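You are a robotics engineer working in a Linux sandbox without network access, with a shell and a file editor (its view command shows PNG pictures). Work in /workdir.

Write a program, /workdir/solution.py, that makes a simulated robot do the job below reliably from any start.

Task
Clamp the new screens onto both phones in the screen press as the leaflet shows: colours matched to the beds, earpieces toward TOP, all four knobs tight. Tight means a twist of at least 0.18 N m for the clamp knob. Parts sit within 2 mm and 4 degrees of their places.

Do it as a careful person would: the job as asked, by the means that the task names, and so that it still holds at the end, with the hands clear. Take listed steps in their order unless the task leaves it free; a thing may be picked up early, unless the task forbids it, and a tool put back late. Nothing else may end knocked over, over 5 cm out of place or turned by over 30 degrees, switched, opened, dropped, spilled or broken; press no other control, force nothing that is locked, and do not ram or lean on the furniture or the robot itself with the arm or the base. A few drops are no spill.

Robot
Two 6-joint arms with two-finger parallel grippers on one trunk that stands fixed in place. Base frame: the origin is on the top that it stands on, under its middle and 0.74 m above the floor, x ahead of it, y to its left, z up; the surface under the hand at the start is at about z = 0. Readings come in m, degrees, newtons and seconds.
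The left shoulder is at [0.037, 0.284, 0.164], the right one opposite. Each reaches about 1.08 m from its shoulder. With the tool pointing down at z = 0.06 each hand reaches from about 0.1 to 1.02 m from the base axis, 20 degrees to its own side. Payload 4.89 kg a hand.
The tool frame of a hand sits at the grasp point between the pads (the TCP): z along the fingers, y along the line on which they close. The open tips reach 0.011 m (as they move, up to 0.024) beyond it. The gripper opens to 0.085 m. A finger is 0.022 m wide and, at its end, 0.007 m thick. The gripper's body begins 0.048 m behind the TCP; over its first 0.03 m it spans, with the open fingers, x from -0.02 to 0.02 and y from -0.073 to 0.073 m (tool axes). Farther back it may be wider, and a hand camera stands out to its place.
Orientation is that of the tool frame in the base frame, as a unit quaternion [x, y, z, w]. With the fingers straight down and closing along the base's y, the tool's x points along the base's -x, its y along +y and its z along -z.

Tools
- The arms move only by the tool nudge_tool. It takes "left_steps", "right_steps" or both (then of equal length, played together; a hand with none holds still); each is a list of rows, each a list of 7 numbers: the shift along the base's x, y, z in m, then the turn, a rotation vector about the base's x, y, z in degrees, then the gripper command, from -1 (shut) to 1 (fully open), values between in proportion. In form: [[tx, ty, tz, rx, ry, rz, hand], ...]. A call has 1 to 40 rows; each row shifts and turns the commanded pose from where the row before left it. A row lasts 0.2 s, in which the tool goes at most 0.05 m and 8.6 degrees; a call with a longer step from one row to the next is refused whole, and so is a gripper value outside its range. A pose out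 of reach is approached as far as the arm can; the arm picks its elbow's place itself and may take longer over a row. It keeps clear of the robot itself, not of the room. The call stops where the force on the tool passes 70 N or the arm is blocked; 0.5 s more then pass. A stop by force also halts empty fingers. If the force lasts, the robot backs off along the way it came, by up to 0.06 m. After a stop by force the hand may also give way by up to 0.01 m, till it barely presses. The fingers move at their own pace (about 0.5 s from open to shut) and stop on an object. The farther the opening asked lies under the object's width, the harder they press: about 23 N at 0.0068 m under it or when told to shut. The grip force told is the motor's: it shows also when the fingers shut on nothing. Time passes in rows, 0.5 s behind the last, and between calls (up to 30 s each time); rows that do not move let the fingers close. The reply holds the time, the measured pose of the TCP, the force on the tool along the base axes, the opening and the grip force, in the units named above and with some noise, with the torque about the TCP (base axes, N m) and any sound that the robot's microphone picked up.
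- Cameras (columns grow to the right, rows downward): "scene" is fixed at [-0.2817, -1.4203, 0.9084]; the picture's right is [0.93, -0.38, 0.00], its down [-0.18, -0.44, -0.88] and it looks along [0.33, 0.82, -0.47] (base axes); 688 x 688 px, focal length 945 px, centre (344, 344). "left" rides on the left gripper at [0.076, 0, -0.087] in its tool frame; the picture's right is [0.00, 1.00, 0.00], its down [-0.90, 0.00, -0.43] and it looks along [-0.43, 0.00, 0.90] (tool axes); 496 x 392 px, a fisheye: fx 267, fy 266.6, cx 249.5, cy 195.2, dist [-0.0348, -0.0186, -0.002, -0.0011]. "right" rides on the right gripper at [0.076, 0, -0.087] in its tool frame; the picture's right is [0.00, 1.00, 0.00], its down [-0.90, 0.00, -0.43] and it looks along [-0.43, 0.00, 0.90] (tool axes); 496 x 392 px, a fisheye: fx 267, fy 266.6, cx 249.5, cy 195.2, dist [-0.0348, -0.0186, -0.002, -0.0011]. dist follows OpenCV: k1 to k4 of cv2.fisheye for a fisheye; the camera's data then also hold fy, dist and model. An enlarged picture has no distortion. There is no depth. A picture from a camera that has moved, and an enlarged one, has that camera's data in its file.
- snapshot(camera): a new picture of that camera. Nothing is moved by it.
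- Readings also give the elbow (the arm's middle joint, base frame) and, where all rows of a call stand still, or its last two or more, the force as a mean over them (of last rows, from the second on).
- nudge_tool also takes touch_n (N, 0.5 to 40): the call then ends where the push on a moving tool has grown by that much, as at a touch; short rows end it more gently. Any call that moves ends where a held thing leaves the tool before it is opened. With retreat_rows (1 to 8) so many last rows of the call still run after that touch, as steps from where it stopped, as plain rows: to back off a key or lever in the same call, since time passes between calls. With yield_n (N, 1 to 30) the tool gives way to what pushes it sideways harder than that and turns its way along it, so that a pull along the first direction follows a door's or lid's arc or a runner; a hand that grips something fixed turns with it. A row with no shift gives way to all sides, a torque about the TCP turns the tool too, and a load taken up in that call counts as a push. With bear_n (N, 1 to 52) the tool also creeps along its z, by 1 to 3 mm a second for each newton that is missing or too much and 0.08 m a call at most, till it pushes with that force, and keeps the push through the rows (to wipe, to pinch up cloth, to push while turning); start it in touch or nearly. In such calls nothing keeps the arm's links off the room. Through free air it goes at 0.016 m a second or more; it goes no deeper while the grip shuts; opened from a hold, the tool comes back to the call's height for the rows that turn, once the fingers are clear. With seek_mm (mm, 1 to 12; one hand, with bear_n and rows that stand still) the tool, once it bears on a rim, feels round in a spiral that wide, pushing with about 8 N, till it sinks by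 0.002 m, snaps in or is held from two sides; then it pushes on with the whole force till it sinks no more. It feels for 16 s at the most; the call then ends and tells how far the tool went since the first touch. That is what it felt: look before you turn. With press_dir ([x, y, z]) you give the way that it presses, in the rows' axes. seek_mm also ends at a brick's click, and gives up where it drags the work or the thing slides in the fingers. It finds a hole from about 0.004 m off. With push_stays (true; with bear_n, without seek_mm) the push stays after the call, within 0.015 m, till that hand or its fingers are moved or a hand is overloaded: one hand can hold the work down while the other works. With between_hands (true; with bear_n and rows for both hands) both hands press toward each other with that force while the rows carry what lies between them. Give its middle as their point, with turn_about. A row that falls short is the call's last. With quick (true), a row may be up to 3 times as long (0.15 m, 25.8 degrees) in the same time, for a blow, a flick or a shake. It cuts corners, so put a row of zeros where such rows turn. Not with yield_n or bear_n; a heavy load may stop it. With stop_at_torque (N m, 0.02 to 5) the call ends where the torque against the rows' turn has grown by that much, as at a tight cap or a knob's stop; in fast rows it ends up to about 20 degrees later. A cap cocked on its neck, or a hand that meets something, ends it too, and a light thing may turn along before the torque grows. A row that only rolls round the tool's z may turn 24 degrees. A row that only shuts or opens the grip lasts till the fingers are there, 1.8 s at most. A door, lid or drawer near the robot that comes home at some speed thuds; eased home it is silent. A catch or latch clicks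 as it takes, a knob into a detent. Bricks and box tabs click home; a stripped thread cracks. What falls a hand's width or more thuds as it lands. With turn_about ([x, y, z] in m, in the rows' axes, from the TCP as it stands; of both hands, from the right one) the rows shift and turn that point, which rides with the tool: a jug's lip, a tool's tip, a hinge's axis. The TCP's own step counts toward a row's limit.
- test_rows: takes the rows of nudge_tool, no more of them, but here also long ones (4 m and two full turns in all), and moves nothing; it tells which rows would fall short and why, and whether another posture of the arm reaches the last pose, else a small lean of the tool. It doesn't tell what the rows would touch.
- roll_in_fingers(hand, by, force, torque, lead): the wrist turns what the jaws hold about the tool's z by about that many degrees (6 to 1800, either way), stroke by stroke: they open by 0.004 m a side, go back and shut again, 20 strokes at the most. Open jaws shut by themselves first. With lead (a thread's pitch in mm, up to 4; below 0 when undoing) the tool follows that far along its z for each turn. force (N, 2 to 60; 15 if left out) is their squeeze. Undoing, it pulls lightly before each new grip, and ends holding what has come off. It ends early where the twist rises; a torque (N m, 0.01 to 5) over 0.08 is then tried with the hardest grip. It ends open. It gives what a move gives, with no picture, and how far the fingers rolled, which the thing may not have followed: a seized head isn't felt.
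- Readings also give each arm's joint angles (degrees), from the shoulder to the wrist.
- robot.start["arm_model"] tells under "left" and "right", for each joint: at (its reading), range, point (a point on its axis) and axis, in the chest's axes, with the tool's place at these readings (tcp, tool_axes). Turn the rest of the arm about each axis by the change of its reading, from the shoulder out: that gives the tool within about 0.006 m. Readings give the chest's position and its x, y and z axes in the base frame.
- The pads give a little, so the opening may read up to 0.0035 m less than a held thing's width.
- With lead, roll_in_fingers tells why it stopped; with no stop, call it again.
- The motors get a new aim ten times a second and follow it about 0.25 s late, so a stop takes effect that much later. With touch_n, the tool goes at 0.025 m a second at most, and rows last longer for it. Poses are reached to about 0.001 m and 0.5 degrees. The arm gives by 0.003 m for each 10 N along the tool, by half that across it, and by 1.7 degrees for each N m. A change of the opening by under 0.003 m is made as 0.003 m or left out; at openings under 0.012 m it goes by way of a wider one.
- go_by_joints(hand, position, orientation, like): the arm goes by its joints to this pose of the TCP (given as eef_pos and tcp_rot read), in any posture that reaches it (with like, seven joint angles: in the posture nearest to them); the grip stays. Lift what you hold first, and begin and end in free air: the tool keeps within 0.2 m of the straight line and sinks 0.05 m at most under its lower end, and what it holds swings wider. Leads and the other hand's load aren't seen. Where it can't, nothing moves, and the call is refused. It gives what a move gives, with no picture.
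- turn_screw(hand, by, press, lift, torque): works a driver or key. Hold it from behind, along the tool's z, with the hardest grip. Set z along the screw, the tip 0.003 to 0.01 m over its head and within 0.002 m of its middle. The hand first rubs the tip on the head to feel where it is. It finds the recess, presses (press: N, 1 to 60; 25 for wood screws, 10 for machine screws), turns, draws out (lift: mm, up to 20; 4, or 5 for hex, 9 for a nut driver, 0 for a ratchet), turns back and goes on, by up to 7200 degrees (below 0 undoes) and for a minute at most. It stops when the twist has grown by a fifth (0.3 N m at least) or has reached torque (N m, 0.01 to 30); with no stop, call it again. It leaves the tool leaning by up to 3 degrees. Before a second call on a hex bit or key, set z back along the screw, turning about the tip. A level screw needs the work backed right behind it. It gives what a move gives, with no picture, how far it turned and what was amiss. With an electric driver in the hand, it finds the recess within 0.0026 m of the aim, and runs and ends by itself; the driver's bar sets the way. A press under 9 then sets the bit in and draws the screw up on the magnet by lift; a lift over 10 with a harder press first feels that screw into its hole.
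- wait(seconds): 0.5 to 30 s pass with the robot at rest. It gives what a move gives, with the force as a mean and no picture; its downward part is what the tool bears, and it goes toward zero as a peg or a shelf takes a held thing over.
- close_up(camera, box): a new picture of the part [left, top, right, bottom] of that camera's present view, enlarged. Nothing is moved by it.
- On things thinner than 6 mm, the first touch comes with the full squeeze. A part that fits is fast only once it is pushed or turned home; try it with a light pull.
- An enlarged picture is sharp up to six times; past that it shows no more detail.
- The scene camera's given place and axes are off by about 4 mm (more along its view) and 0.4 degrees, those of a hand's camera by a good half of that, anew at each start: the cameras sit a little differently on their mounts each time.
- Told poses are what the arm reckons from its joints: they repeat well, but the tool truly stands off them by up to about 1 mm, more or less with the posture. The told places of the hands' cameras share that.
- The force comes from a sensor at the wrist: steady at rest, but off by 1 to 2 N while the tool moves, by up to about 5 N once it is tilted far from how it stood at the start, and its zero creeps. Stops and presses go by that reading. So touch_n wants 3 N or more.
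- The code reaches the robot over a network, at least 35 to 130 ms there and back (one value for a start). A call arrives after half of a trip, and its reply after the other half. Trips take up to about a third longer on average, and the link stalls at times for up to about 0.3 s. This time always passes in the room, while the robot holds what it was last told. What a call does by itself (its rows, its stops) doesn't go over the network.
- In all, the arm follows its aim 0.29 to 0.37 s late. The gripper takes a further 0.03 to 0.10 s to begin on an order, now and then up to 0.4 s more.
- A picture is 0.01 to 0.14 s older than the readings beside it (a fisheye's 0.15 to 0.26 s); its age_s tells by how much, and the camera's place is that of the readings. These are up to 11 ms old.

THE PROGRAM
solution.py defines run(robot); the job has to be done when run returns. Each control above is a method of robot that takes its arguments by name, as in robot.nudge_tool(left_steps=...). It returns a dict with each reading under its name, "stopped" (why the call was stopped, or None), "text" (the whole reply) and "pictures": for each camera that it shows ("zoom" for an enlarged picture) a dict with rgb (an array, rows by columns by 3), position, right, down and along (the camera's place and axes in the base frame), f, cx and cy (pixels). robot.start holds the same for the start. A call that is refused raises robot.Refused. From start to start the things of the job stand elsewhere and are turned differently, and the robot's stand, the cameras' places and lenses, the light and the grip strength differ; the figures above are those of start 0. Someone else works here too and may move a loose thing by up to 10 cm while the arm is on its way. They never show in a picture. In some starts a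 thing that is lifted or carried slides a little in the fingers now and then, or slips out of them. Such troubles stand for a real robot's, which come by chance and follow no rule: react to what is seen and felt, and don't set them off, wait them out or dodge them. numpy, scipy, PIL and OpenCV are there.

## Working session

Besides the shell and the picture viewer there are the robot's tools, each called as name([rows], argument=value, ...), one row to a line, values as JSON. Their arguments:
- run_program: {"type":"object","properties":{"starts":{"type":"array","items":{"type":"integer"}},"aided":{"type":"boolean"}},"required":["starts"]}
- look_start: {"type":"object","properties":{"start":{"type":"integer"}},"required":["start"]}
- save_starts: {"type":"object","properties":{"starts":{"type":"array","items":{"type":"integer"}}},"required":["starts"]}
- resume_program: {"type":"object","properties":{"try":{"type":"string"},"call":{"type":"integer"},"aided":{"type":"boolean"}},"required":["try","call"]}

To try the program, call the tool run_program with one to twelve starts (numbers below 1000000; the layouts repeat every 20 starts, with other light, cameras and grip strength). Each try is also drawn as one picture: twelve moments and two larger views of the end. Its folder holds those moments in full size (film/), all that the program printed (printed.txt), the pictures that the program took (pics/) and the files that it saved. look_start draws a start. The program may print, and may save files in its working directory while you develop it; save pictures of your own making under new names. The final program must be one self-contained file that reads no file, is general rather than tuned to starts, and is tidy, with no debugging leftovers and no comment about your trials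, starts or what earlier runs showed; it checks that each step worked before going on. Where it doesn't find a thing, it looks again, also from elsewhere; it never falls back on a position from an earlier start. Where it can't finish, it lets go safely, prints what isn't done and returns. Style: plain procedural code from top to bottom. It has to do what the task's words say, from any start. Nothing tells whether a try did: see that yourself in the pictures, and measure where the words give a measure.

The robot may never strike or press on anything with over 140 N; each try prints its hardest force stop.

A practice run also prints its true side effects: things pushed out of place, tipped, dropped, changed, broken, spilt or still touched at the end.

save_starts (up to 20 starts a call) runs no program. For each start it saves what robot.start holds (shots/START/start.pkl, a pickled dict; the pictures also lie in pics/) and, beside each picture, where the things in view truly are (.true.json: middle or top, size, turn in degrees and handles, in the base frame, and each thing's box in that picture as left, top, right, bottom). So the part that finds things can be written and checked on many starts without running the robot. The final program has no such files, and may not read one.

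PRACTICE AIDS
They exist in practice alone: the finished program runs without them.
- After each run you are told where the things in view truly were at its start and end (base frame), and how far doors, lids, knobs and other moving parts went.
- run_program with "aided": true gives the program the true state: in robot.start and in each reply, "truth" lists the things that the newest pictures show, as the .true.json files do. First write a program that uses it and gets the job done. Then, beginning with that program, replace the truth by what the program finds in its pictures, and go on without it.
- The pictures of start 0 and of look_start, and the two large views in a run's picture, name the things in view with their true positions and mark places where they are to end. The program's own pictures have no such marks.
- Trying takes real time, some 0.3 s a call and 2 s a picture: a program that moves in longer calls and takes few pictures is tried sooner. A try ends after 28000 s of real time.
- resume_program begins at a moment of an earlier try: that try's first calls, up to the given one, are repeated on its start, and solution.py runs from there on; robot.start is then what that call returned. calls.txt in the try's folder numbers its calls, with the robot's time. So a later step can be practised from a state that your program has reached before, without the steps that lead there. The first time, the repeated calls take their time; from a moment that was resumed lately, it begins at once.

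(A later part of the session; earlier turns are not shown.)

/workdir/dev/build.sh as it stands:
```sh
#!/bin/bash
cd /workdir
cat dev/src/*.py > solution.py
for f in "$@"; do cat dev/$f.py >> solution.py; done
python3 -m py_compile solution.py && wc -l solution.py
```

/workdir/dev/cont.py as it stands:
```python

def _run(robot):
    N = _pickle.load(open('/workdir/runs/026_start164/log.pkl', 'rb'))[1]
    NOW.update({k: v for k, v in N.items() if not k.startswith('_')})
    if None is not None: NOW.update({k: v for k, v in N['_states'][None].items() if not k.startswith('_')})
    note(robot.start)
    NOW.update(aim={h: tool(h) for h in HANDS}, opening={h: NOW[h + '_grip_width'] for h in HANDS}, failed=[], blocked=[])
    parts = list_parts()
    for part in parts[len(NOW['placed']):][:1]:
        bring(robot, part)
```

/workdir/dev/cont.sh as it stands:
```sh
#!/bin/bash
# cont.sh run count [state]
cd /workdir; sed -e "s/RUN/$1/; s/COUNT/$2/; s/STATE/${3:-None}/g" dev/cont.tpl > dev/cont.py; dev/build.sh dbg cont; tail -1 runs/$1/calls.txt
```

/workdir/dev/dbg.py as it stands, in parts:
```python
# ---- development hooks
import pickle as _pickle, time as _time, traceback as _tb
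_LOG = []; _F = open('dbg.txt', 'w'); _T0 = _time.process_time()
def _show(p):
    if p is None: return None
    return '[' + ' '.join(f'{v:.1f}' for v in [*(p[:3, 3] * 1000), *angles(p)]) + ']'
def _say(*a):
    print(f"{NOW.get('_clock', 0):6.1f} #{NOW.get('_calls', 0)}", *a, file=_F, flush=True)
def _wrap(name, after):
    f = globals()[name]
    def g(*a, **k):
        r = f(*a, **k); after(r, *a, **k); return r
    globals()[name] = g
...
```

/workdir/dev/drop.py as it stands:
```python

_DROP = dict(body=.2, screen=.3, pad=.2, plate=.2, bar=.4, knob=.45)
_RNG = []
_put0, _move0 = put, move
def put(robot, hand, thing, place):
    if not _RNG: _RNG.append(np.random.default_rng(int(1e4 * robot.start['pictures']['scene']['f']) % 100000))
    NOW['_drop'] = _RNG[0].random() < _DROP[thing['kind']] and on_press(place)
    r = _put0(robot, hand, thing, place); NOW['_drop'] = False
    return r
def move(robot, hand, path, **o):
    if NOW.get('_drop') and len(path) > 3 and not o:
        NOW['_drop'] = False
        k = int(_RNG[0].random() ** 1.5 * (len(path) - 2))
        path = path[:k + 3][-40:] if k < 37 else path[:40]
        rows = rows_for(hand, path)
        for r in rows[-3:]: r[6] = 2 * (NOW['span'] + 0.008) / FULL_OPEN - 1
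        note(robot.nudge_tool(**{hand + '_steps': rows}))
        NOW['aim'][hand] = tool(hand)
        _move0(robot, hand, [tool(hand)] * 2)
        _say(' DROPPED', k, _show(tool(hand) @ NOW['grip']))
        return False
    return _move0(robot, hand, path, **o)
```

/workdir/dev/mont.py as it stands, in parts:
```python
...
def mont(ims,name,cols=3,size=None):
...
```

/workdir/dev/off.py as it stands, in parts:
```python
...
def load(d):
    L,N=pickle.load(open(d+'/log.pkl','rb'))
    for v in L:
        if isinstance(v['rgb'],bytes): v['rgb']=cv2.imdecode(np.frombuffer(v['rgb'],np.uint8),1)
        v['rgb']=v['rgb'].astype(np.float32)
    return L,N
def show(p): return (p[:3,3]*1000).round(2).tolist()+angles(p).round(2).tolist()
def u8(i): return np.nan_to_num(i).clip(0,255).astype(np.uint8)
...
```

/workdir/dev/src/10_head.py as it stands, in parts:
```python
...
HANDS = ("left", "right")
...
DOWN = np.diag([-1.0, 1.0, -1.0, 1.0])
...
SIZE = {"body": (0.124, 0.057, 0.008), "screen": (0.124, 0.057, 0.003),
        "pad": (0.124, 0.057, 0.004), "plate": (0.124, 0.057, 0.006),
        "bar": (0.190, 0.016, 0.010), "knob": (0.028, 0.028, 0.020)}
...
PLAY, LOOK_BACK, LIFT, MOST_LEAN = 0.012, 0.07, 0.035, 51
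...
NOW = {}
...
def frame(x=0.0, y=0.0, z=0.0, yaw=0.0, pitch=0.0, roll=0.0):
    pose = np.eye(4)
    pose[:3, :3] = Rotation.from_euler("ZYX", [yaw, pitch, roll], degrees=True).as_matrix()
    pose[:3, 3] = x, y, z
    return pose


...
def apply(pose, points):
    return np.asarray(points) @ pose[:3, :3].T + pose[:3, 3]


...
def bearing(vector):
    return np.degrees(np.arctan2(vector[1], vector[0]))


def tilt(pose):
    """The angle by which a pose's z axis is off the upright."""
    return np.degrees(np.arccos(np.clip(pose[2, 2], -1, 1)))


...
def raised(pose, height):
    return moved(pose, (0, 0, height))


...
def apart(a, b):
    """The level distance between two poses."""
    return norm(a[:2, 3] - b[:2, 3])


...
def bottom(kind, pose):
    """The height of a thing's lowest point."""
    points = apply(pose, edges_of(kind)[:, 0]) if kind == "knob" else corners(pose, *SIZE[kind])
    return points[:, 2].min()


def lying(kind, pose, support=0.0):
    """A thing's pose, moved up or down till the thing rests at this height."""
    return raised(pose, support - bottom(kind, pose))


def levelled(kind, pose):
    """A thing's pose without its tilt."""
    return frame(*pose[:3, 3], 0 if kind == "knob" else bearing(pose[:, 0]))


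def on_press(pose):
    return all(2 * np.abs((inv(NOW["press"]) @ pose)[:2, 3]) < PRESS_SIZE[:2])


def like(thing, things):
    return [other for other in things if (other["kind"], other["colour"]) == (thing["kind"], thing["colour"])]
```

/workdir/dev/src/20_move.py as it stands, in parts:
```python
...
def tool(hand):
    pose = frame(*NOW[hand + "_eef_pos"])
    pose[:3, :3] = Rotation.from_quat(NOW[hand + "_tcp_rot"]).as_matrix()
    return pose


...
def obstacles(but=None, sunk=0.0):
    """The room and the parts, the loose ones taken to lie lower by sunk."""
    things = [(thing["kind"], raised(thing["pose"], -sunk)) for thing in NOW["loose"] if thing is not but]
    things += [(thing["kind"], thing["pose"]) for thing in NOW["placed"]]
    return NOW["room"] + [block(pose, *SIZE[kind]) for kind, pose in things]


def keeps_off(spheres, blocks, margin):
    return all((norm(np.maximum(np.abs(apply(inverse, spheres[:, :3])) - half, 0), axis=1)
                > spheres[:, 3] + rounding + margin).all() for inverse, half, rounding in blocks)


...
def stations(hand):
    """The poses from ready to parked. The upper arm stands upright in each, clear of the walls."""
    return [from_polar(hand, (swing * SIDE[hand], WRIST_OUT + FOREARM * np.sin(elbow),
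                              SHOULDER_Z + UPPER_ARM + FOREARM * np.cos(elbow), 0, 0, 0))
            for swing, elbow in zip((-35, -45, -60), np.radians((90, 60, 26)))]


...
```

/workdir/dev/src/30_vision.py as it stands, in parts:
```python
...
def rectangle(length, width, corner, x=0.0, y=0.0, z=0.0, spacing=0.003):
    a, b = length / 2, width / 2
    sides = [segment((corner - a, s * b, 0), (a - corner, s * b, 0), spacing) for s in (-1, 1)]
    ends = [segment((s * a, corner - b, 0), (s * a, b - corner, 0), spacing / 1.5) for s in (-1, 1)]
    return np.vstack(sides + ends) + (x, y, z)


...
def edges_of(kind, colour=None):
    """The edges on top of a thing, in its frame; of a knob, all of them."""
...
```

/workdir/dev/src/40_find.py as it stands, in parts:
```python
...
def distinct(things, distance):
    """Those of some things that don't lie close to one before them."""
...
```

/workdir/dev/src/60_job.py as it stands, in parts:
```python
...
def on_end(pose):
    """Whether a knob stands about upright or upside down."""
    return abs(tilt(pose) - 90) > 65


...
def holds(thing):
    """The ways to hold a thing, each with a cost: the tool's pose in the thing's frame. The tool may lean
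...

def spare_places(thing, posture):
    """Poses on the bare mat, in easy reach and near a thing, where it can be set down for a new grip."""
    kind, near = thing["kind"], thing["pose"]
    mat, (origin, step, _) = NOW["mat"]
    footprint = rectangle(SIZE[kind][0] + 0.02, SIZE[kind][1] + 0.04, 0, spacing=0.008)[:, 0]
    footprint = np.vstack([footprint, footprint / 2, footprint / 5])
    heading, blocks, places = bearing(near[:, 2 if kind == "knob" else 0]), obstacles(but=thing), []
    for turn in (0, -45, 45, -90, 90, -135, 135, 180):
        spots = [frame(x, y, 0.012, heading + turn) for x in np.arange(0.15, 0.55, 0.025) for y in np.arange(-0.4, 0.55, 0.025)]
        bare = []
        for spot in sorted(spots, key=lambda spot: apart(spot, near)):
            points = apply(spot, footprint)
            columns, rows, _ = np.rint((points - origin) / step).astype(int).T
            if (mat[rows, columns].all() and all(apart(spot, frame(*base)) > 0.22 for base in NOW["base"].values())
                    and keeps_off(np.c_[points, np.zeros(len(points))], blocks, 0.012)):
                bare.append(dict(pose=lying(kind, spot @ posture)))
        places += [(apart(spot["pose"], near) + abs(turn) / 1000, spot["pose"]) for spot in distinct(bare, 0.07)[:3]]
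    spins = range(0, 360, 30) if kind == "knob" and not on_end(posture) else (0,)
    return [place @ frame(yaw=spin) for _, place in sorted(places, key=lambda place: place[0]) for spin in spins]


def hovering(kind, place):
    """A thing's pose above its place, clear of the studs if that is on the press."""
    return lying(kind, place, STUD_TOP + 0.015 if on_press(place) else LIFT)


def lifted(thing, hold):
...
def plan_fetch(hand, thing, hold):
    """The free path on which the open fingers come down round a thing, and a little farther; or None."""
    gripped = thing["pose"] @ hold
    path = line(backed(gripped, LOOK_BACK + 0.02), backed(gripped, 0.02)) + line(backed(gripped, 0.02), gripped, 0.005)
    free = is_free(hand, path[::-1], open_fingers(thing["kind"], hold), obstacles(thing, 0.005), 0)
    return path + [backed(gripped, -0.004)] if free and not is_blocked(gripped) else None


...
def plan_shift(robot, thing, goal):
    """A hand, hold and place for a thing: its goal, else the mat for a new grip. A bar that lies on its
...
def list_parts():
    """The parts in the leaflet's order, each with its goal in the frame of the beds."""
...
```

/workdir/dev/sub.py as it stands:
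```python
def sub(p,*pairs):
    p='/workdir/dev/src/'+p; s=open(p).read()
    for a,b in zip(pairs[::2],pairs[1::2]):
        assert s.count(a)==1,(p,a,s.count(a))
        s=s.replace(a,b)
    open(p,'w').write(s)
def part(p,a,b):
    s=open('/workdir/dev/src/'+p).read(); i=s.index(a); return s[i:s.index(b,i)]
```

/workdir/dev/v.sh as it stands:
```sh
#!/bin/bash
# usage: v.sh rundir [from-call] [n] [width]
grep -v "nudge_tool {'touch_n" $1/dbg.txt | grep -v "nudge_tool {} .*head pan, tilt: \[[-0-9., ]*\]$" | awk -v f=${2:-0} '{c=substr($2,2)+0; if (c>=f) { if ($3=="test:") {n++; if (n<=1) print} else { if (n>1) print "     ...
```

```bash
cd /workdir; grep -v "test:" runs/029_start164/dbg.txt | cut -c1-220 | head -50; dev/cont.sh 026_start162 1
```

```text
1557.4 #3 CHOOSE knob None [205.6 192.8 4.6 179.6 -1.8 166.7] ('right', '[-0.0 12.7 -22.6 90.0 -45.0 180.0]', '[150.0 150.0 13.7 -172.8 0.0 90.0]') cpu 4
1570.7 #10  sight v1 ('[204.8 193.8 5.0 -79.8 17.0 180.0]', 'rel', '[0.9 1.1 -0.2 -100.7 -3.5 -0.7]') ((201, 0.91), (227, 0.93))
1570.7 #12 CHOOSE knob None [204.8 193.8 5.0 -79.8 17.0 180.0] ('right', '[-12.7 -0.0 -22.5 -180.0 -45.0 -180.0]', '[150.0 150.0 13.7 100.2 90.0 0.0]') cpu 10
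1582.2 #18  sight v3 ('[205.3 193.5 5.4 -84.0 15.8 180.0]', 'rel', '[0.2 -0.4 -0.4 4.0 1.1 1.2]') ((195, 0.9), (197, 0.9))
1597.9 #27     nudge_tool {'touch_n': 5} [0.2052, 0.1991, 0.0305] 0.0405 [0.7, 0.1, 0.0] 
1601.4 #29  pick True 0.0276
1612.4 #33  grip v4 [1.0 -0.5 0.6 0.2 2.0 0.3] ((90, 0.95), (90, 0.95))
1623.2 #39     nudge_tool {'touch_n': 4} [0.1544, 0.1265, 0.0264] 0.0276 [0.1, 0.7, 0.3] stopped in row 17 (right hand): touch | 
1623.2 #39  lower True [ 0.  -0.2  0.2] 0.36
1631.8 #47  sight v6 ('[147.2 149.8 14.6 -79.4 89.7 180.0]', 'rel', '[-0.9 2.8 0.3 -0.0 0.3 -0.4]') ((221, 0.95), (228, 0.96))
1631.8 #49 CHOOSE knob None [147.2 149.8 14.6 -79.4 89.7 180.0] ('right', '[-17.5 0.0 1.2 0.0 -60.3 -0.0]', '[150.0 150.0 13.7 100.6 90.0 0.0]') cpu 20
1651.1 #56  sight v8 ('[147.2 149.6 14.9 -79.8 89.1 -180.0]', 'rel', '[-0.3 0.0 -0.2 0.0 0.5 0.4]') ((141, 0.97), (141, 0.97))
1660.4 #61     nudge_tool {'touch_n': 5} [0.1471, 0.1513, 0.0324] 0.0405 [0.5, 0.4, -0.4] 
1663.9 #63  pick True 0.0281
1665.9 #66  grip v9 [-0.3 -0.1 0.0 0.1 -2.8 -0.1] ((75, 1.0), (75, 1.0))
1676.2 #72     nudge_tool {'touch_n': 4} [0.1497, 0.1521, 0.0325] 0.0281 [0.7, 0.3, 0.4] stopped in row 16 (right hand): touch | 
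1676.2 #72  lower True [ 0.  -0.3  1.5] 0.17
1679.6 #87  travel failed right [90.2 227.4 108.9 100.3 32.5 -0.0] at [146.3 170.9 61.8 100.3 32.5 -0.0]
1685.8 #93  sight v11 ('[151.7 149.3 13.8 100.4 89.7 0.0]', 'rel', '[-0.1 -1.6 -1.0 -0.0 -0.3 0.3]') ((130, 0.92), (130, 0.92))
1685.8 #95 CHOOSE knob None [151.7 149.3 13.8 100.4 89.7 0.0] ('right', '[-17.4 0.0 1.4 0.0 -59.7 -0.0]', '[150.0 150.0 13.7 100.4 90.0 0.0]') cpu 27
1695.2 #101  sight v13 ('[151.7 149.5 14.8 -79.6 89.2 180.0]', 'rel', '[-1.0 -0.0 0.2 -0.0 1.1 -0.1]') ((139, 0.96), (139, 0.96))
1705.9 #107     nudge_tool {'touch_n': 5} [0.1525, 0.1502, 0.0326] 0.04 [0.3, 0.3, -0.7] 
1709.5 #109  pick True 0.0271
1711.4 #112  grip v14 [0.1 -0.8 0.0 -0.1 -2.2 0.3] ((75, 1.0), (75, 1.0))
1722.0 #118     nudge_tool {'touch_n': 4} [0.1499, 0.1509, 0.0321] 0.0271 [0.8, -0.1, -0.3] stopped in row 17 (right hand): touch | 
1722.0 #118  lower True [ 0.  -0.3  0.5] 0.49
1725.4 #133  travel failed right [89.9 226.7 108.0 100.2 33.0 -0.2] at [146.1 169.8 61.6 100.2 33.0 -0.2]
1731.7 #139  sight v16 ('[150.1 149.3 14.2 100.2 89.8 0.0]', 'rel', '[-0.5 0.1 -0.7 -0.0 -0.2 0.1]') ((136, 0.94), (136, 0.94))
1731.7 #141 CHOOSE knob None [150.1 149.3 14.2 100.2 89.8 0.0] ('right', '[-17.4 -0.0 1.4 -0.0 -59.8 0.0]', '[150.0 150.0 13.7 100.2 90.0 0.0]') cpu 37
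1742.8 #147  sight v18 ('[149.8 149.2 14.3 -79.8 89.7 -180.0]', 'rel', '[-0.1 0.2 -0.1 -0.0 0.5 -0.0]') ((128, 0.92), (135, 0.94))
1758.2 #156     nudge_tool {'touch_n': 5} [0.1496, 0.1502, 0.0311] 0.0405 [0.5, 0.3, -0.7] 
1761.9 #158  pick True 0.0269
1763.8 #161  grip v19 [0.2 -0.0 0.0 -0.0 -0.3 0.1] ((67, 0.95), (67, 0.95))
1774.4 #167     nudge_tool {'touch_n': 4} [0.15, 0.1513, 0.0313] 0.0269 [0.6, -0.4, 0.2] stopped in row 17 (right hand): touch | 
1774.4 #167  lower True [0.1 0.3 0.4] 0.14
1783.0 #175  sight v21 ('[150.1 150.3 14.4 -79.7 89.5 -180.0]', 'rel', '[-0.7 -0.1 0.3 -0.0 0.5 -0.1]') ((125, 0.91), (133, 0.93))
1783.0 #177 CHOOSE knob None [150.1 150.3 14.4 -79.7 89.5 -180.0] ('right', '[-17.5 -0.0 1.2 0.0 -60.5 -0.0]', '[150.0 150.0 13.7 100.3 90.0 0.0]') cpu 49
1795.5 #183  sight v23 ('[150.3 150.0 13.5 -79.7 89.1 -180.0]', 'rel', '[0.9 -0.2 -0.4 -0.0 0.5 -0.0]') ((135, 0.95), (135, 0.95))
1811.4 #192     nudge_tool {'touch_n': 5} [0.1501, 0.1513, 0.0304] 0.0405 [0.7, 0.4, -0.3] 
1814.9 #194  pick True 0.0269
1816.9 #197  grip v24 [-0.5 0.1 0.2 -0.2 -1.0 0.4] ((65, 0.93), (65, 0.93))
1827.5 #203     nudge_tool {'touch_n': 4} [0.1496, 0.1511, 0.0306] 0.0269 [0.4, -0.3, -0.2] stopped in row 17 (right hand): touch | 
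1827.5 #203  lower True [-0.2  0.   0.3] 0.38
1836.0 #211  sight v26 ('[149.4 149.9 14.7 -79.8 89.5 180.0]', 'rel', '[-1.0 0.6 0.0 0.0 0.5 0.1]') ((124, 0.91), (133, 0.93))
1836.0 #213 CHOOSE knob None [149.4 149.9 14.7 -79.8 89.5 180.0] ('right', '[-17.5 0.0 1.1 0.0 -60.5 -0.0]', '[150.0 150.0 13.7 100.2 90.0 0.0]') cpu 58
1845.9 #219  sight v28 ('[149.4 149.8 14.4 -79.8 89.0 180.0]', 'rel', '[0.3 0.0 -0.1 -0.0 0.5 -0.0]') ((139, 0.96), (139, 0.96))
1861.9 #228     nudge_tool {'touch_n': 5} [0.1493, 0.1523, 0.0319] 0.0405 [0.4, 0.3, -0.5] 
1865.4 #230  pick True 0.0271
1867.4 #233  grip v29 [0.0 0.6 -0.8 0.0 -2.1 -0.1] ((69, 0.96), (69, 0.96))
1872.8 #235     nudge_tool {'touch_n': 4} [0.1498, 0.1529, 0.0316] 0.0271 [0.3, 0.2, 0.6] stopped in row 16 (right hand): touch | 
1454 solution.py
1018 1874.4 s nudge_tool
```

```bash
cd /workdir; cat > /tmp/e.py <<'E'
import sys; sys.path.insert(0,'dev')
from sub import *
old=part('60_job.py','def spare_places','def hovering')
sub('60_job.py',old,'''def spare_places(thing, posture):
    """Poses on the bare mat where a thing can be set down for a new grip: first those from which
    it can be taken and turned upright, and of these the nearest."""
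    kind, near = thing["kind"], thing["pose"]
    mat, (origin, step, _) = NOW["mat"]
    footprint = rectangle(SIZE[kind][0] + 0.02, SIZE[kind][1] + 0.04, 0, spacing=0.008)[:, 0]
    footprint = np.vstack([footprint, footprint / 2, footprint / 5])
    heading, blocks, places = bearing(near[:, 2 if kind == "knob" else 0]), obstacles(), []
    for turn in (0, -45, 45, -90, 90, -135, 135, 180):
        spots = [frame(x, y, 0.012, heading + turn) for x in np.arange(0.15, 0.55, 0.025) for y in np.arange(-0.4, 0.55, 0.025)]
        bare = []
        for spot in sorted(spots, key=lambda spot: apart(spot, near)):
            points = apply(spot, footprint)
            columns, rows, _ = np.rint((points - origin) / step).astype(int).T
            if (mat[rows, columns].all() and all(apart(spot, frame(*base)) > 0.22 for base in NOW["base"].values())
                    and keeps_off(np.c_[points, np.zeros(len(points))], blocks, 0.012)):
                bare.append(dict(thing, pose=lying(kind, spot @ posture)))
        for there in distinct(bare, 0.1)[:4]:
            handy = any(tilt(hold @ DOWN) < MOST_LEAN and plan_fetch(hand, there, hold)
                        for (_, hold), hand in product(holds(there), HANDS))
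            places.append((apart(there["pose"], near) + abs(turn) / 1000 - handy, there["pose"]))
    spins = range(0, 360, 30) if kind == "knob" and not on_end(posture) else (0,)
    return [place @ frame(yaw=spin) for _, place in sorted(places, key=lambda place: place[0]) for spin in spins]


''')
E
python3 /tmp/e.py; cat > dev/t31.py <<'E'
from off import *
import off, warnings; warnings.simplefilter('ignore')
def use(robot,hand): NOW['working']=hand; NOW['aim'][hand]=stations(hand)[0]
off.use=use; off.in_reach=lambda *a: True; off.set_opening=lambda *a: None
for k in ('026_start162','026_start164','029_start164'):
    L,N=load(f'runs/{k}'); NOW.update(N); NOW['blocked']=[]; NOW['failed']=[]; use(None,'left')
    goal=list_parts()[-4]['goal']
    th=NOW['loose'][-1]; p=th['pose']
    for i in range(4):
        turn = (bearing(p[:, 2]), tilt(p)) if 10 < tilt(p) < 170 else (0, 180 * (tilt(p) > 90))
        th['pose']=frame(*p[:3,3],*turn)
        t=time.time(); c=plan_shift(None,th,goal); print(k,np.round(show(th['pose'])), c and (c[0],np.round(show(th['pose']@c[1]@DOWN)),np.round(show(c[2]@c[1]@DOWN))),round(time.time()-t,1))
        if not c or on_press(c[2]): break
        p=c[2]
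E
python3 dev/t31.py
```

```text
026_start162 [381. 222.   4. 180.   0. 180.] ('left', array([392., 216.,  30., -30.,  45.,   0.]), array([507., 282.,  26.,  45., -45.,   0.])) 4.8
026_start162 [525. 300.  14.  45.  90.   0.] ('left', array([529., 304.,  30.,  45.,  45.,  -0.]), array([276.,  67.,  79.,  60., -45.,   0.])) 0.4
026_start164 [206. 193.   5. -83.  13. 180.] ('right', array([205., 200.,  30.,  97.,  32.,   0.]), array([153.,  28.,  26.,  97., -45.,  -0.])) 3.4
026_start164 [150.  50.  14.  97.  90.   0.] ('right', array([149.,  56.,  30.,  97.,  45.,   0.]), array([234., 116.,  80.,  90., -45.,   0.])) 0.1
029_start164 [150. 150.  15. 101.  90.   0.] ('right', array([150., 151.,  32., 101.,  30.,   0.]), array([150.,  76.,  31., 101.,  30.,  -0.])) 2.8
029_start164 [150.  75.  14. 101.  90.   0.] ('right', array([149.,  81.,  30., 101.,  45.,   0.]), array([234., 116.,  80.,  90., -45.,   0.])) 0.1
```

```bash
cd /workdir; cat > dev/t32.py <<'E'
from off import *
import off, warnings, copy; warnings.simplefilter('ignore')
from multiprocessing import Pool
def use(robot,hand): NOW['working']=hand; NOW['aim'][hand]=stations(hand)[0]
off.use=use; off.in_reach=lambda *a: True; off.set_opening=lambda *a: None
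RUNS=sorted(glob.glob('runs/025*'))+sorted(glob.glob('runs/026*'))
NS=[pickle.load(open(r+'/log.pkl','rb'))[1] for r in RUNS]
def one(seed):
    rng=np.random.default_rng(seed); r=rng.integers(len(NS)); N=NS[r]
    sts=list(N['_states'].values()); i=rng.integers(len(sts)) if seed%2 else rng.integers(min(10,len(sts)-1),len(sts))
    NOW.update(N); NOW.update(copy.deepcopy(sts[i])); NOW['blocked']=[]; NOW['failed']=[]; use(None,'left')
    part=list_parts()[i]; kind=part['kind']; place=NOW['beds']['left']@part['goal']
    if not like(part,NOW['loose']): return None
    th=min(like(part,NOW['loose']),key=lambda t:apart(t['pose'],place))
    for _ in range(100):
        xy=th['pose'][:2,3]+(place-th['pose'])[:2,3]*rng.random()+rng.normal(0,.05 if kind=='knob' else .025,2)
        if kind=='knob': post=frame(yaw=rng.random()*360,pitch=rng.choice([46,90,180,180]))
        else: post=frame(yaw=bearing(th['pose'][:,0])+rng.normal(0,15),roll=90*(kind=='bar' and rng.random()<.3))
        if kind=='knob' and tilt(post)>170: post=frame(pitch=180)
        p=lying(kind,frame(*xy)@post,0.0)
        if on_press(p):
            if kind!='knob': continue
            p=raised(p,rng.choice([.012,.037]))
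        pts=apply(p,edges_of(kind)[:,0]) if kind=='knob' else np.vstack([apply(p,edges_of(kind)[:,0]),apply(p,edges_of(kind)[:,0]/2)])
        if not keeps_off(np.c_[pts+(0,0,.0005),np.zeros(len(pts))],obstacles(th),0): continue
        if bottom(kind,p)>.03 and keeps_off(np.array([[*p[:2,3],.035,0]]),obstacles(th),0): continue
        if min(apart(p,frame(*b)) for b in NOW['base'].values())<.12: continue
        break
    else: return None
    out=f"{seed} {RUNS[r][-3:]} {kind} {np.round(show(p)).astype(int).tolist()} press={np.round((inv(NOW['press'])@p)[:2,3]*1000)}"; t=time.time()
    for step in range(5):
        if kind=='knob':
            turn = (bearing(p[:, 2]), tilt(p)) if 10 < tilt(p) < 170 else (0, 180 * (tilt(p) > 90)); p=frame(*p[:3,3],*turn)
        th['pose']=p; c=plan_shift(None,th,part['goal'])
        if not c: return out+f' NONE at step {step} {time.time()-t:.0f}s'
        if on_press(c[2]): return out+f' ok{step} {time.time()-t:.0f}s'
        p=c[2]
        if kind=='bar' and 30<tilt(p)<45: p=lying(kind,levelled(kind,p))
    return out+' LOOP'
with Pool(2) as p:
    res=[r for r in p.imap(one,range(int(sys.argv[1]),int(sys.argv[2]))) if r]
import collections
print(collections.Counter((r.split()[2],r.split()[-2] if 'ok' in r else 'bad') for r in res))
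for r in res:
    if 'ok0' not in r and 'ok1' not in r and 'ok2' not in r: print(r)
print(max(int(r.split()[-1][:-1]) for r in res if r[-1]=='s'))
E
time python3 dev/t32.py 0 200
```

```text
Counter({('knob', 'ok1'): 56, ('plate', 'ok0'): 38, ('knob', 'ok0'): 28, ('bar', 'ok0'): 17, ('body', 'ok0'): 14, ('screen', 'ok0'): 14, ('pad', 'ok0'): 13, ('knob', 'ok2'): 7, ('bar', 'ok1'): 6, ('pad', 'bad'): 3, ('pad', 'ok1'): 2, ('plate', 'bad'): 1, ('knob', 'bad'): 1})
107 140 pad [410, 3, 4, -7, 0, 0] press=[  42. -132.] NONE at step 0 4s
139 153 pad [316, -80, 4, -26, 0, 0] press=[ -52. -215.] NONE at step 0 3s
153 160 plate [412, 4, 6, 1, 0, 0] press=[  45. -131.] NONE at step 0 2s
179 164 knob [196, 152, 14, -96, 90, 0] press=[-122.   67.] NONE at step 0 5s
193 160 pad [388, 360, 4, 164, 0, 0] press=[ 20. 225.] NONE at step 0 3s
41
real	4m50.935s
user	9m31.359s
sys	0m0.233s
```

```bash
cd /workdir; dev/cont.sh 026_start162 1
```

```text
1458 solution.py
1018 1874.4 s nudge_tool
```

resume_program(try="026_start162", call=1018, aided=true)

```text
start 162: the program ran to its end; ended at 2266 s after 152 calls; force stops 0; side effects: none; picture: runs/030_start162/film.png
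truly, at the start (base frame, m): white phone body middle [0.211, 0.199, 0.015], turned -96.0 degrees; white phone screen middle [0.22, 0.287, 0.012], turned -96.0 degrees; rubber pad middle [0.366, 0.184, 0.013], turned -96.0 degrees; pressure plate middle [0.375, 0.271, 0.014], turned -96.0 degrees; clamp bar middle [0.4, 0.415, 0.005], turned -72.0 degrees; black phone body middle [0.24, -0.117, 0.015], turned -91.0 degrees; black phone screen middle [0.239, -0.205, 0.012], turned -91.0 degrees; rubber pad middle [0.396, -0.12, 0.013], turned -91.0 degrees; pressure plate middle [0.395, -0.208, 0.014], turned -91.0 degrees; clamp bar middle [0.609, -0.27, 0.005], turned 80.0 degrees; clamp knob middle [0.317, 0.52, 0.01], turned -155.0 degrees; clamp knob middle [0.247, 0.38, 0.01], turned -165.0 degrees; clamp knob middle [0.266, -0.323, 0.01], turned 111.0 degrees; clamp knob middle [0.335, -0.416, 0.01], turned -174.0 degrees; press leaflet middle [0.6, 0.02, 0.133], turned -92.0 degrees; ribbed screen rest middle [0.317, -0.162, 0.006], turned -91.0 degrees
truly, at the end (base frame, m): white phone body middle [0.368, 0.081, 0.02], turned -90.0 degrees; white phone screen middle [0.368, 0.081, 0.025], turned -90.0 degrees; rubber pad middle [0.368, 0.081, 0.028], turned -90.0 degrees; pressure plate middle [0.368, 0.081, 0.033], turned -90.0 degrees; clamp bar middle [0.368, 0.081, 0.041], turned -90.0 degrees; black phone body middle [0.368, -0.011, 0.02], turned -90.0 degrees; black phone screen middle [0.368, -0.011, 0.025], turned -90.0 degrees; rubber pad middle [0.368, -0.011, 0.028], turned -90.0 degrees; pressure plate middle [0.368, -0.011, 0.033], turned -90.0 degrees; clamp bar middle [0.368, -0.011, 0.041], turned -90.0 degrees; clamp knob middle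 [0.317, 0.52, 0.01], turned -155.0 degrees; clamp knob middle [0.284, 0.081, 0.058], turned 57.0 degrees; clamp knob middle [0.266, -0.323, 0.01], turned 111.0 degrees; clamp knob middle [0.335, -0.416, 0.01], turned -174.0 degrees; ribbed screen rest middle [0.293, 0.235, 0.006], turned -96.0 degrees; ribbed screen rest middle [0.318, -0.162, 0.006], turned -91.0 degrees
solution.py:1425: UserWarning: Gimbal lock detected. Setting third angle to zero since it is not possible to uniquely determine all angles.
  _wrap('plan_shift', lambda r, robot, thing, *a: _say('CHOOSE', thing['kind'], thing['colour'], _show(thing['pose']), r and (r[0], _show(r[1] @ DOWN), _show(r[2])), 'cpu', round(_time.process_time() - _T0)))
```

```bash
cd /workdir; grep -v "test:\|touch_n" runs/030_start162/dbg.txt | cut -c1-220 | head -30
```

```text
1881.7 #3 CHOOSE knob None [380.8 222.3 4.5 180.0 0.0 180.0] ('right', '[-11.0 -6.3 -25.5 -150.0 -45.0 -180.0]', '[375.0 350.0 13.7 -90.0 60.0 -90.0]') cpu 6
1881.7 #3  travel failed right [500.0 205.4 86.5 -30.0 45.0 0.0] at [385.0 -28.4 345.4 35.6 0.1 0.3]
1881.7 #3  travel failed right [455.0 127.5 86.5 -30.0 45.0 0.0] at [385.0 -28.4 345.4 35.6 0.1 0.3]
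1889.6 #6  sight v0 ('[381.1 222.6 4.6 180.0 0.0 180.0]', 'rel', '[-0.2 0.3 -0.1 0.0 0.0 0.0]') ((94, 0.92), (94, 0.92))
1905.8 #16  pick False 0.0403
1905.8 #18 CHOOSE knob None [381.1 222.6 4.6 180.0 0.0 180.0] ('right', '[-6.3 -11.0 -25.5 -120.0 -45.0 -180.0]', '[375.0 350.0 13.7 -90.0 30.0 -90.0]') cpu 15
1917.8 #24  sight v2 ('[380.9 222.5 4.4 180.0 0.0 180.0]', 'rel', '[0.1 -0.1 0.2 0.0 0.0 0.0]') ((221, 0.95), (221, 0.95))
1933.5 #32  pick False 0.0403
1933.5 #34 CHOOSE knob None [380.9 222.5 4.4 180.0 0.0 180.0] ('right', '[12.7 0.0 -25.5 0.0 -45.0 180.0]', '[375.0 350.0 13.7 180.0 -90.0 0.0]') cpu 27
1952.3 #41  sight v4 ('[380.6 222.2 4.5 180.0 0.0 180.0]', 'rel', '[0.3 -0.3 -0.1 0.0 0.0 0.0]') ((221, 0.95), (229, 0.96))
1972.0 #51  pick False 0.0403
1972.0 #53 CHOOSE knob None [380.6 222.2 4.5 180.0 0.0 180.0] ('right', '[0.0 -12.7 -25.5 -90.0 -45.0 180.0]', '[375.0 350.0 13.7 -90.0 0.0 -90.0]') cpu 40
1992.3 #60  sight v6 ('[381.1 222.3 4.2 180.0 0.0 180.0]', 'rel', '[-0.4 0.0 0.3 0.0 0.0 0.0]') ((228, 0.96), (230, 0.97))
2012.3 #71  pick True 0.0281
2024.3 #75  grip v7 [0.2 0.4 0.0 -0.0 -0.0 -0.7] ((83, 0.9), (83, 0.9))
2034.2 #80  lower True [0.1 0.2 0.1] 0.34
2040.5 #100  travel failed right [298.5 349.9 75.1 0.4 -46.0 -0.3] at [290.5 394.6 125.1 0.4 -46.0 -0.3]
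2040.5 #100  sight v8 ('[373.1 352.2 15.2 179.3 89.6 180.0]', 'rel', '[-2.2 -1.5 -1.9 90.0 0.4 0.7]') ((108, 0.9), (124, 0.96))
2064.9 #108 CHOOSE knob None [373.1 352.2 15.2 179.3 89.6 180.0] ('left', '[-16.1 0.0 6.1 0.0 -45.4 -0.0]', '[284.1 80.6 72.8 -0.0 0.0 0.0]') cpu 48
2077.6 #115  sight v10 ('[375.6 351.8 13.9 0.1 89.9 -0.0]', 'rel', '[1.3 -0.4 2.5 0.0 -0.5 -0.7]') ((154, 0.95), (154, 0.95))
2099.1 #126  pick True 0.0274
2112.8 #130  grip v11 [0.3 -0.1 -0.3 0.2 0.0 -0.4] ((64, 0.93), (64, 0.93))
2128.3 #137     nudge_tool {'bear_n': 8, 'seek_mm': 4, 'press_dir': [0, 0, -1]} [0.2677, 0.0805, 0.0785] 0.0274 [3.1, 1.0, 2.4] stopped in row 8 (left hand): it sank and bears again, or is held from two sides; the comman
2128.3 #137  lower True [ 0.6  0.3 -0. ] 1.41
2201.5 #149     roll_in_fingers {'hand': 'left', 'by': 900, 'force': 15, 'torque': 0.08, 'lead': 1.0} [0.2842, 0.0809, 0.0773] 0.0418 [0.1, 0.6, 0.2] fingers rolled: 900.0 | strokes: 6 | 
2263.1 #150     roll_in_fingers {'hand': 'left', 'by': 900, 'force': 15, 'torque': 0.08, 'lead': 1.0} [0.2843, 0.0808, 0.0734] 0.0407 [-1.3, 0.4, 0.0] fingers rolled: 900.0 | strokes: 6 | 
2266.3 #152 DONE
2266.3 #152 END tests 49 cpu 55
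```

```bash
cd /workdir; for d in runs/025* runs/026*; do echo -n "$d: "; awk '/CHOOSE/{k=$4; printf " %s", substr(k,1,2)} / lower False/{printf "x"} / lower True/{printf "."} /UNSEEN/{printf "?"}' $d/dbg.txt; echo; done; dev/s.sh runs/026_start160 "" 900 | head -8
```

```text
runs/025_start140:  bo. bo. scx. scxx. pa. pa. pl. pl. ba ba ba ba ba ba ba ba ba ba ba ba ba ba ba ba
runs/025_start143:  bo. bo. sc. sc. pax. pa. pl. pl. ba. ba. kn. kn. kn. kn.
runs/025_start150:  bo. bo. sc. sc. pa. pa. pl. pl. ba. ba. kn. kn. kn. kn.
runs/025_start153:  boxx. box. sc. sc. pa. pa. pl. pl. ba. ba. kn. kn. kn. kn.
runs/025_start159:  bo. bo bo. sc. sc. pax. pa. pl. pl. ba. ba. kn kn. kn. kn. kn.
runs/026_start160:  bo. bo. sc. sc. pa. paxxxxxx. pl. pl pl pl pl pl pl pl pl pl pl pl pl pl pl pl pl
runs/026_start162:  box. bo. sc. scx. pax. pax. pl. pl. ba ba. ba ba. kn kn kn kn kn kn kn kn kn kn kn kn kn kn kn kn
runs/026_start164:  bo. bo. sc sc. sc scx. pa pax. pa. pl. pl. ba ba. ba. kn kn kn kn kn kn kn kn kn kn kn kn kn kn kn kn
#192 screen white right, | S45 [0.4 1.6 -1.1 -0.1 -0.3 0.0] s0.91,0.92 G46 [0.3 0.2 -0.3 -0.3 -10.1 1.3] s0.44,0.79 G47 [0.0 -0.1 0.0 0.1 -0.1 0.3] s0.81,0.82 L [ 0.8 -0. 2.1] 0.33 S49 [-0.4 -0.1 -0.0 -0.2 -0.3 0.4] s0.88,0.88
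#294 pad right, | S61 [-1.4 0.7 -1.0 0.5 -0.3 -0.1] s1.0,1.0 G62 [-0.2 -1.0 1.2 -0.1 -0.6 0.4] s0.8,0.8 L False [-0.1 0.3 7.2] 0.33 G63 [0.0 -0.2 0.5 -0.4 -0.8 0.5] s0.77,0.77 L False [-0.3 -0.4 3.9] 0.32 G64 [-0.1 0.3 -0.9 0.5 1.8 -0.7] s0.72,0.84 L False [ 0.5 -0.4 6. ] 0.22 G65 [-0.0 -0.0 0.2 -0.2 -0.5 0.4] s0.87,0.87 L False [0.1 0.1 7. ] 0.23 G66 [-0.0 -0.1 0.2 0.0 -0.3 0.4] s0.87,0.87 L False [0.4 0.2 6.2] 0.27 G67 [0.1 -0.2 0.4 -0.2 -0.5 0.4] s0.75,0.75 L False [-0.4 -0.2 9.7] 0.14 G68 [-0.2 0.2 -0.8 0.2 1.4 -0.5] s0.75,0.79 L [-0.2 0.5 0.7] 0.48 S70 [0.4 0.4 -0.7 0.1 -0.1 -0.5] s1.0,1.0
#427 plate left, | S77 [-1.7 2.4 -0.1 0.6 -0.1 -0.2] s1.0,1.0 DROPPED 3 [419.8 -59.0 60.3 0.2 0.3 -0.0] tf PUT FAILED False [419.8 -59.0 60.3 0.2 0.3 -0.0] NEAR v81 4 plate [419.8 -59.0 60.3 0.2 0.3 -0.0] -> [426.2 -96.6 13.4 0.7 0.1 -7.9] 7 s1.0,1.0
#463 plate left, | S83 [0.3 -0.1 -0.3 -0.0 -0.0 -0.8] s1.0,1.0 pick False 0.0692
#481 plate left, | S85 [-0.5 0.0 0.2 -0.0 -0.1 0.5] s1.0,1.0 pick False 0.0692
#503 plate right, | S87 [1.0 -0.2 0.7 -0.0 -0.2 -0.7] s1.0,1.0 pick False 0.0697
#521 plate right, | S89 [-0.0 -0.2 0.3 -0.0 0.2 0.7] s1.0,1.0 pick False 0.0697
#536 plate right, | S91 [0.1 0.3 -0.2 0.0 -0.0 -0.7] s1.0,1.0 pick False 0.0697
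```

```bash
cd /workdir; grep -h "grip v" runs/025*/dbg.txt runs/026*/dbg.txt | sed -e 's/.*grip//' | awk '{print $NF}' | tr -d ')' | sort -n | awk '{a[int($1*20)/20]++} END{for(k in a) print k,a[k]}' | sort -n | tr '\n' ';'; cat > dev/t20.py <<'E'
from off import *
ims=[]
for r,ids in (('026_start160',(56,62,64,68,46,47)),):
    L,N=load('runs/'+r)
    ims+=[u8(L[i]['rgb']) for i in ids]
mont(ims,'m',3,600)
E
python3 dev/t20.py; grep "touch_n': 4" runs/026_start160/dbg.txt | cut -c1-140 | sed -n 5,13p
```

```text
0.75 9;0.8 12;0.85 18;0.9 34;0.95 29;1 13; 464.7 #284     nudge_tool {'touch_n': 4} [0.3689, 0.1809, 0.0465] 0.0568 [-0.2, -0.2, 1.1] stopped in row 16 (right hand): touch | 
 512.1 #320     nudge_tool {'touch_n': 4} [0.3681, 0.0894, 0.052] 0.0568 [0.5, -0.6, 0.5] stopped in row 14 (right hand): touch | 
 522.3 #326     nudge_tool {'touch_n': 4} [0.3681, 0.0892, 0.0482] 0.0568 [-0.3, -0.9, 0.6] stopped in row 15 (right hand): touch | 
 537.6 #336     nudge_tool {'touch_n': 4} [0.3686, 0.0886, 0.0513] 0.0568 [-1.6, -1.4, 2.3] stopped in row 14 (right hand): touch | 
 552.3 #346     nudge_tool {'touch_n': 4} [0.369, 0.0893, 0.0521] 0.0568 [-0.4, -0.7, 2.3] stopped in row 14 (right hand): touch | 
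 567.0 #356     nudge_tool {'touch_n': 4} [0.368, 0.0896, 0.0511] 0.0568 [0.0, -0.7, 0.4] stopped in row 14 (right hand): touch | 
 582.2 #366     nudge_tool {'touch_n': 4} [0.3679, 0.0901, 0.0542] 0.0568 [-0.5, -1.7, 1.1] stopped in row 12 (right hand): touch | 
 598.0 #376     nudge_tool {'touch_n': 4} [0.368, 0.089, 0.046] 0.0568 [-0.7, 0.1, 1.2] stopped in row 16 (right hand): touch | 
 663.5 #417     nudge_tool {'touch_n': 4} [0.3681, 0.1809, 0.0482] 0.0568 [0.7, 0.3, -0.3] stopped in row 18 (left hand): touch | 
```

View /workdir/pics/m.png

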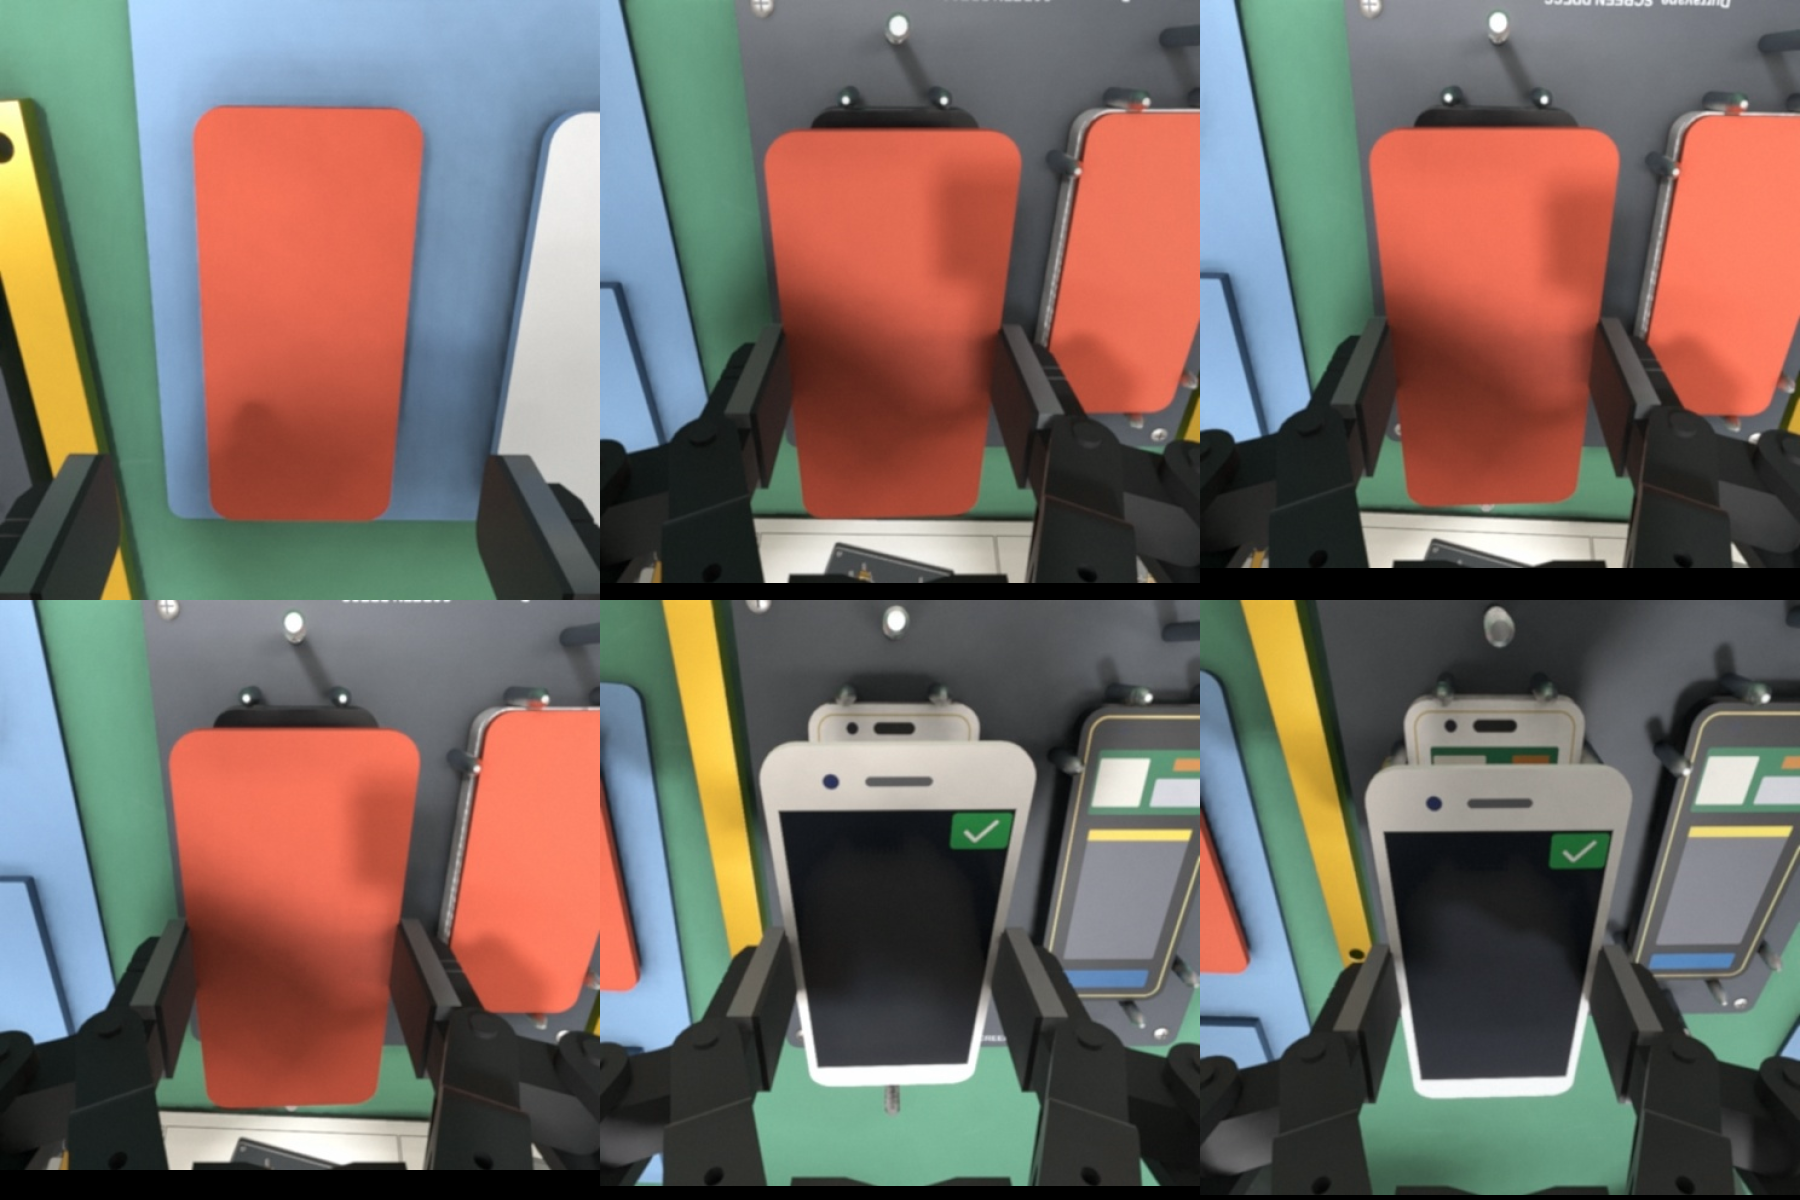

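```bash
cd /workdir; sed -i 's/^import pickle as _pickle, time as _time, traceback as _tb/import pickle as _pickle, time as _time, traceback as _tb, warnings as _w; _w.simplefilter("ignore")/' dev/dbg.py; sed -i 's/knob=.45/knob=.35/' dev/drop.py; cat >> dev/dbg.py <<'E'
_wrap('shove', lambda r, robot, thing: _say(' SHOVE', _show(tool(NOW['working']) @ DOWN)))
E
dev/build.sh dbg drop
```

```text
1471 solution.py
```

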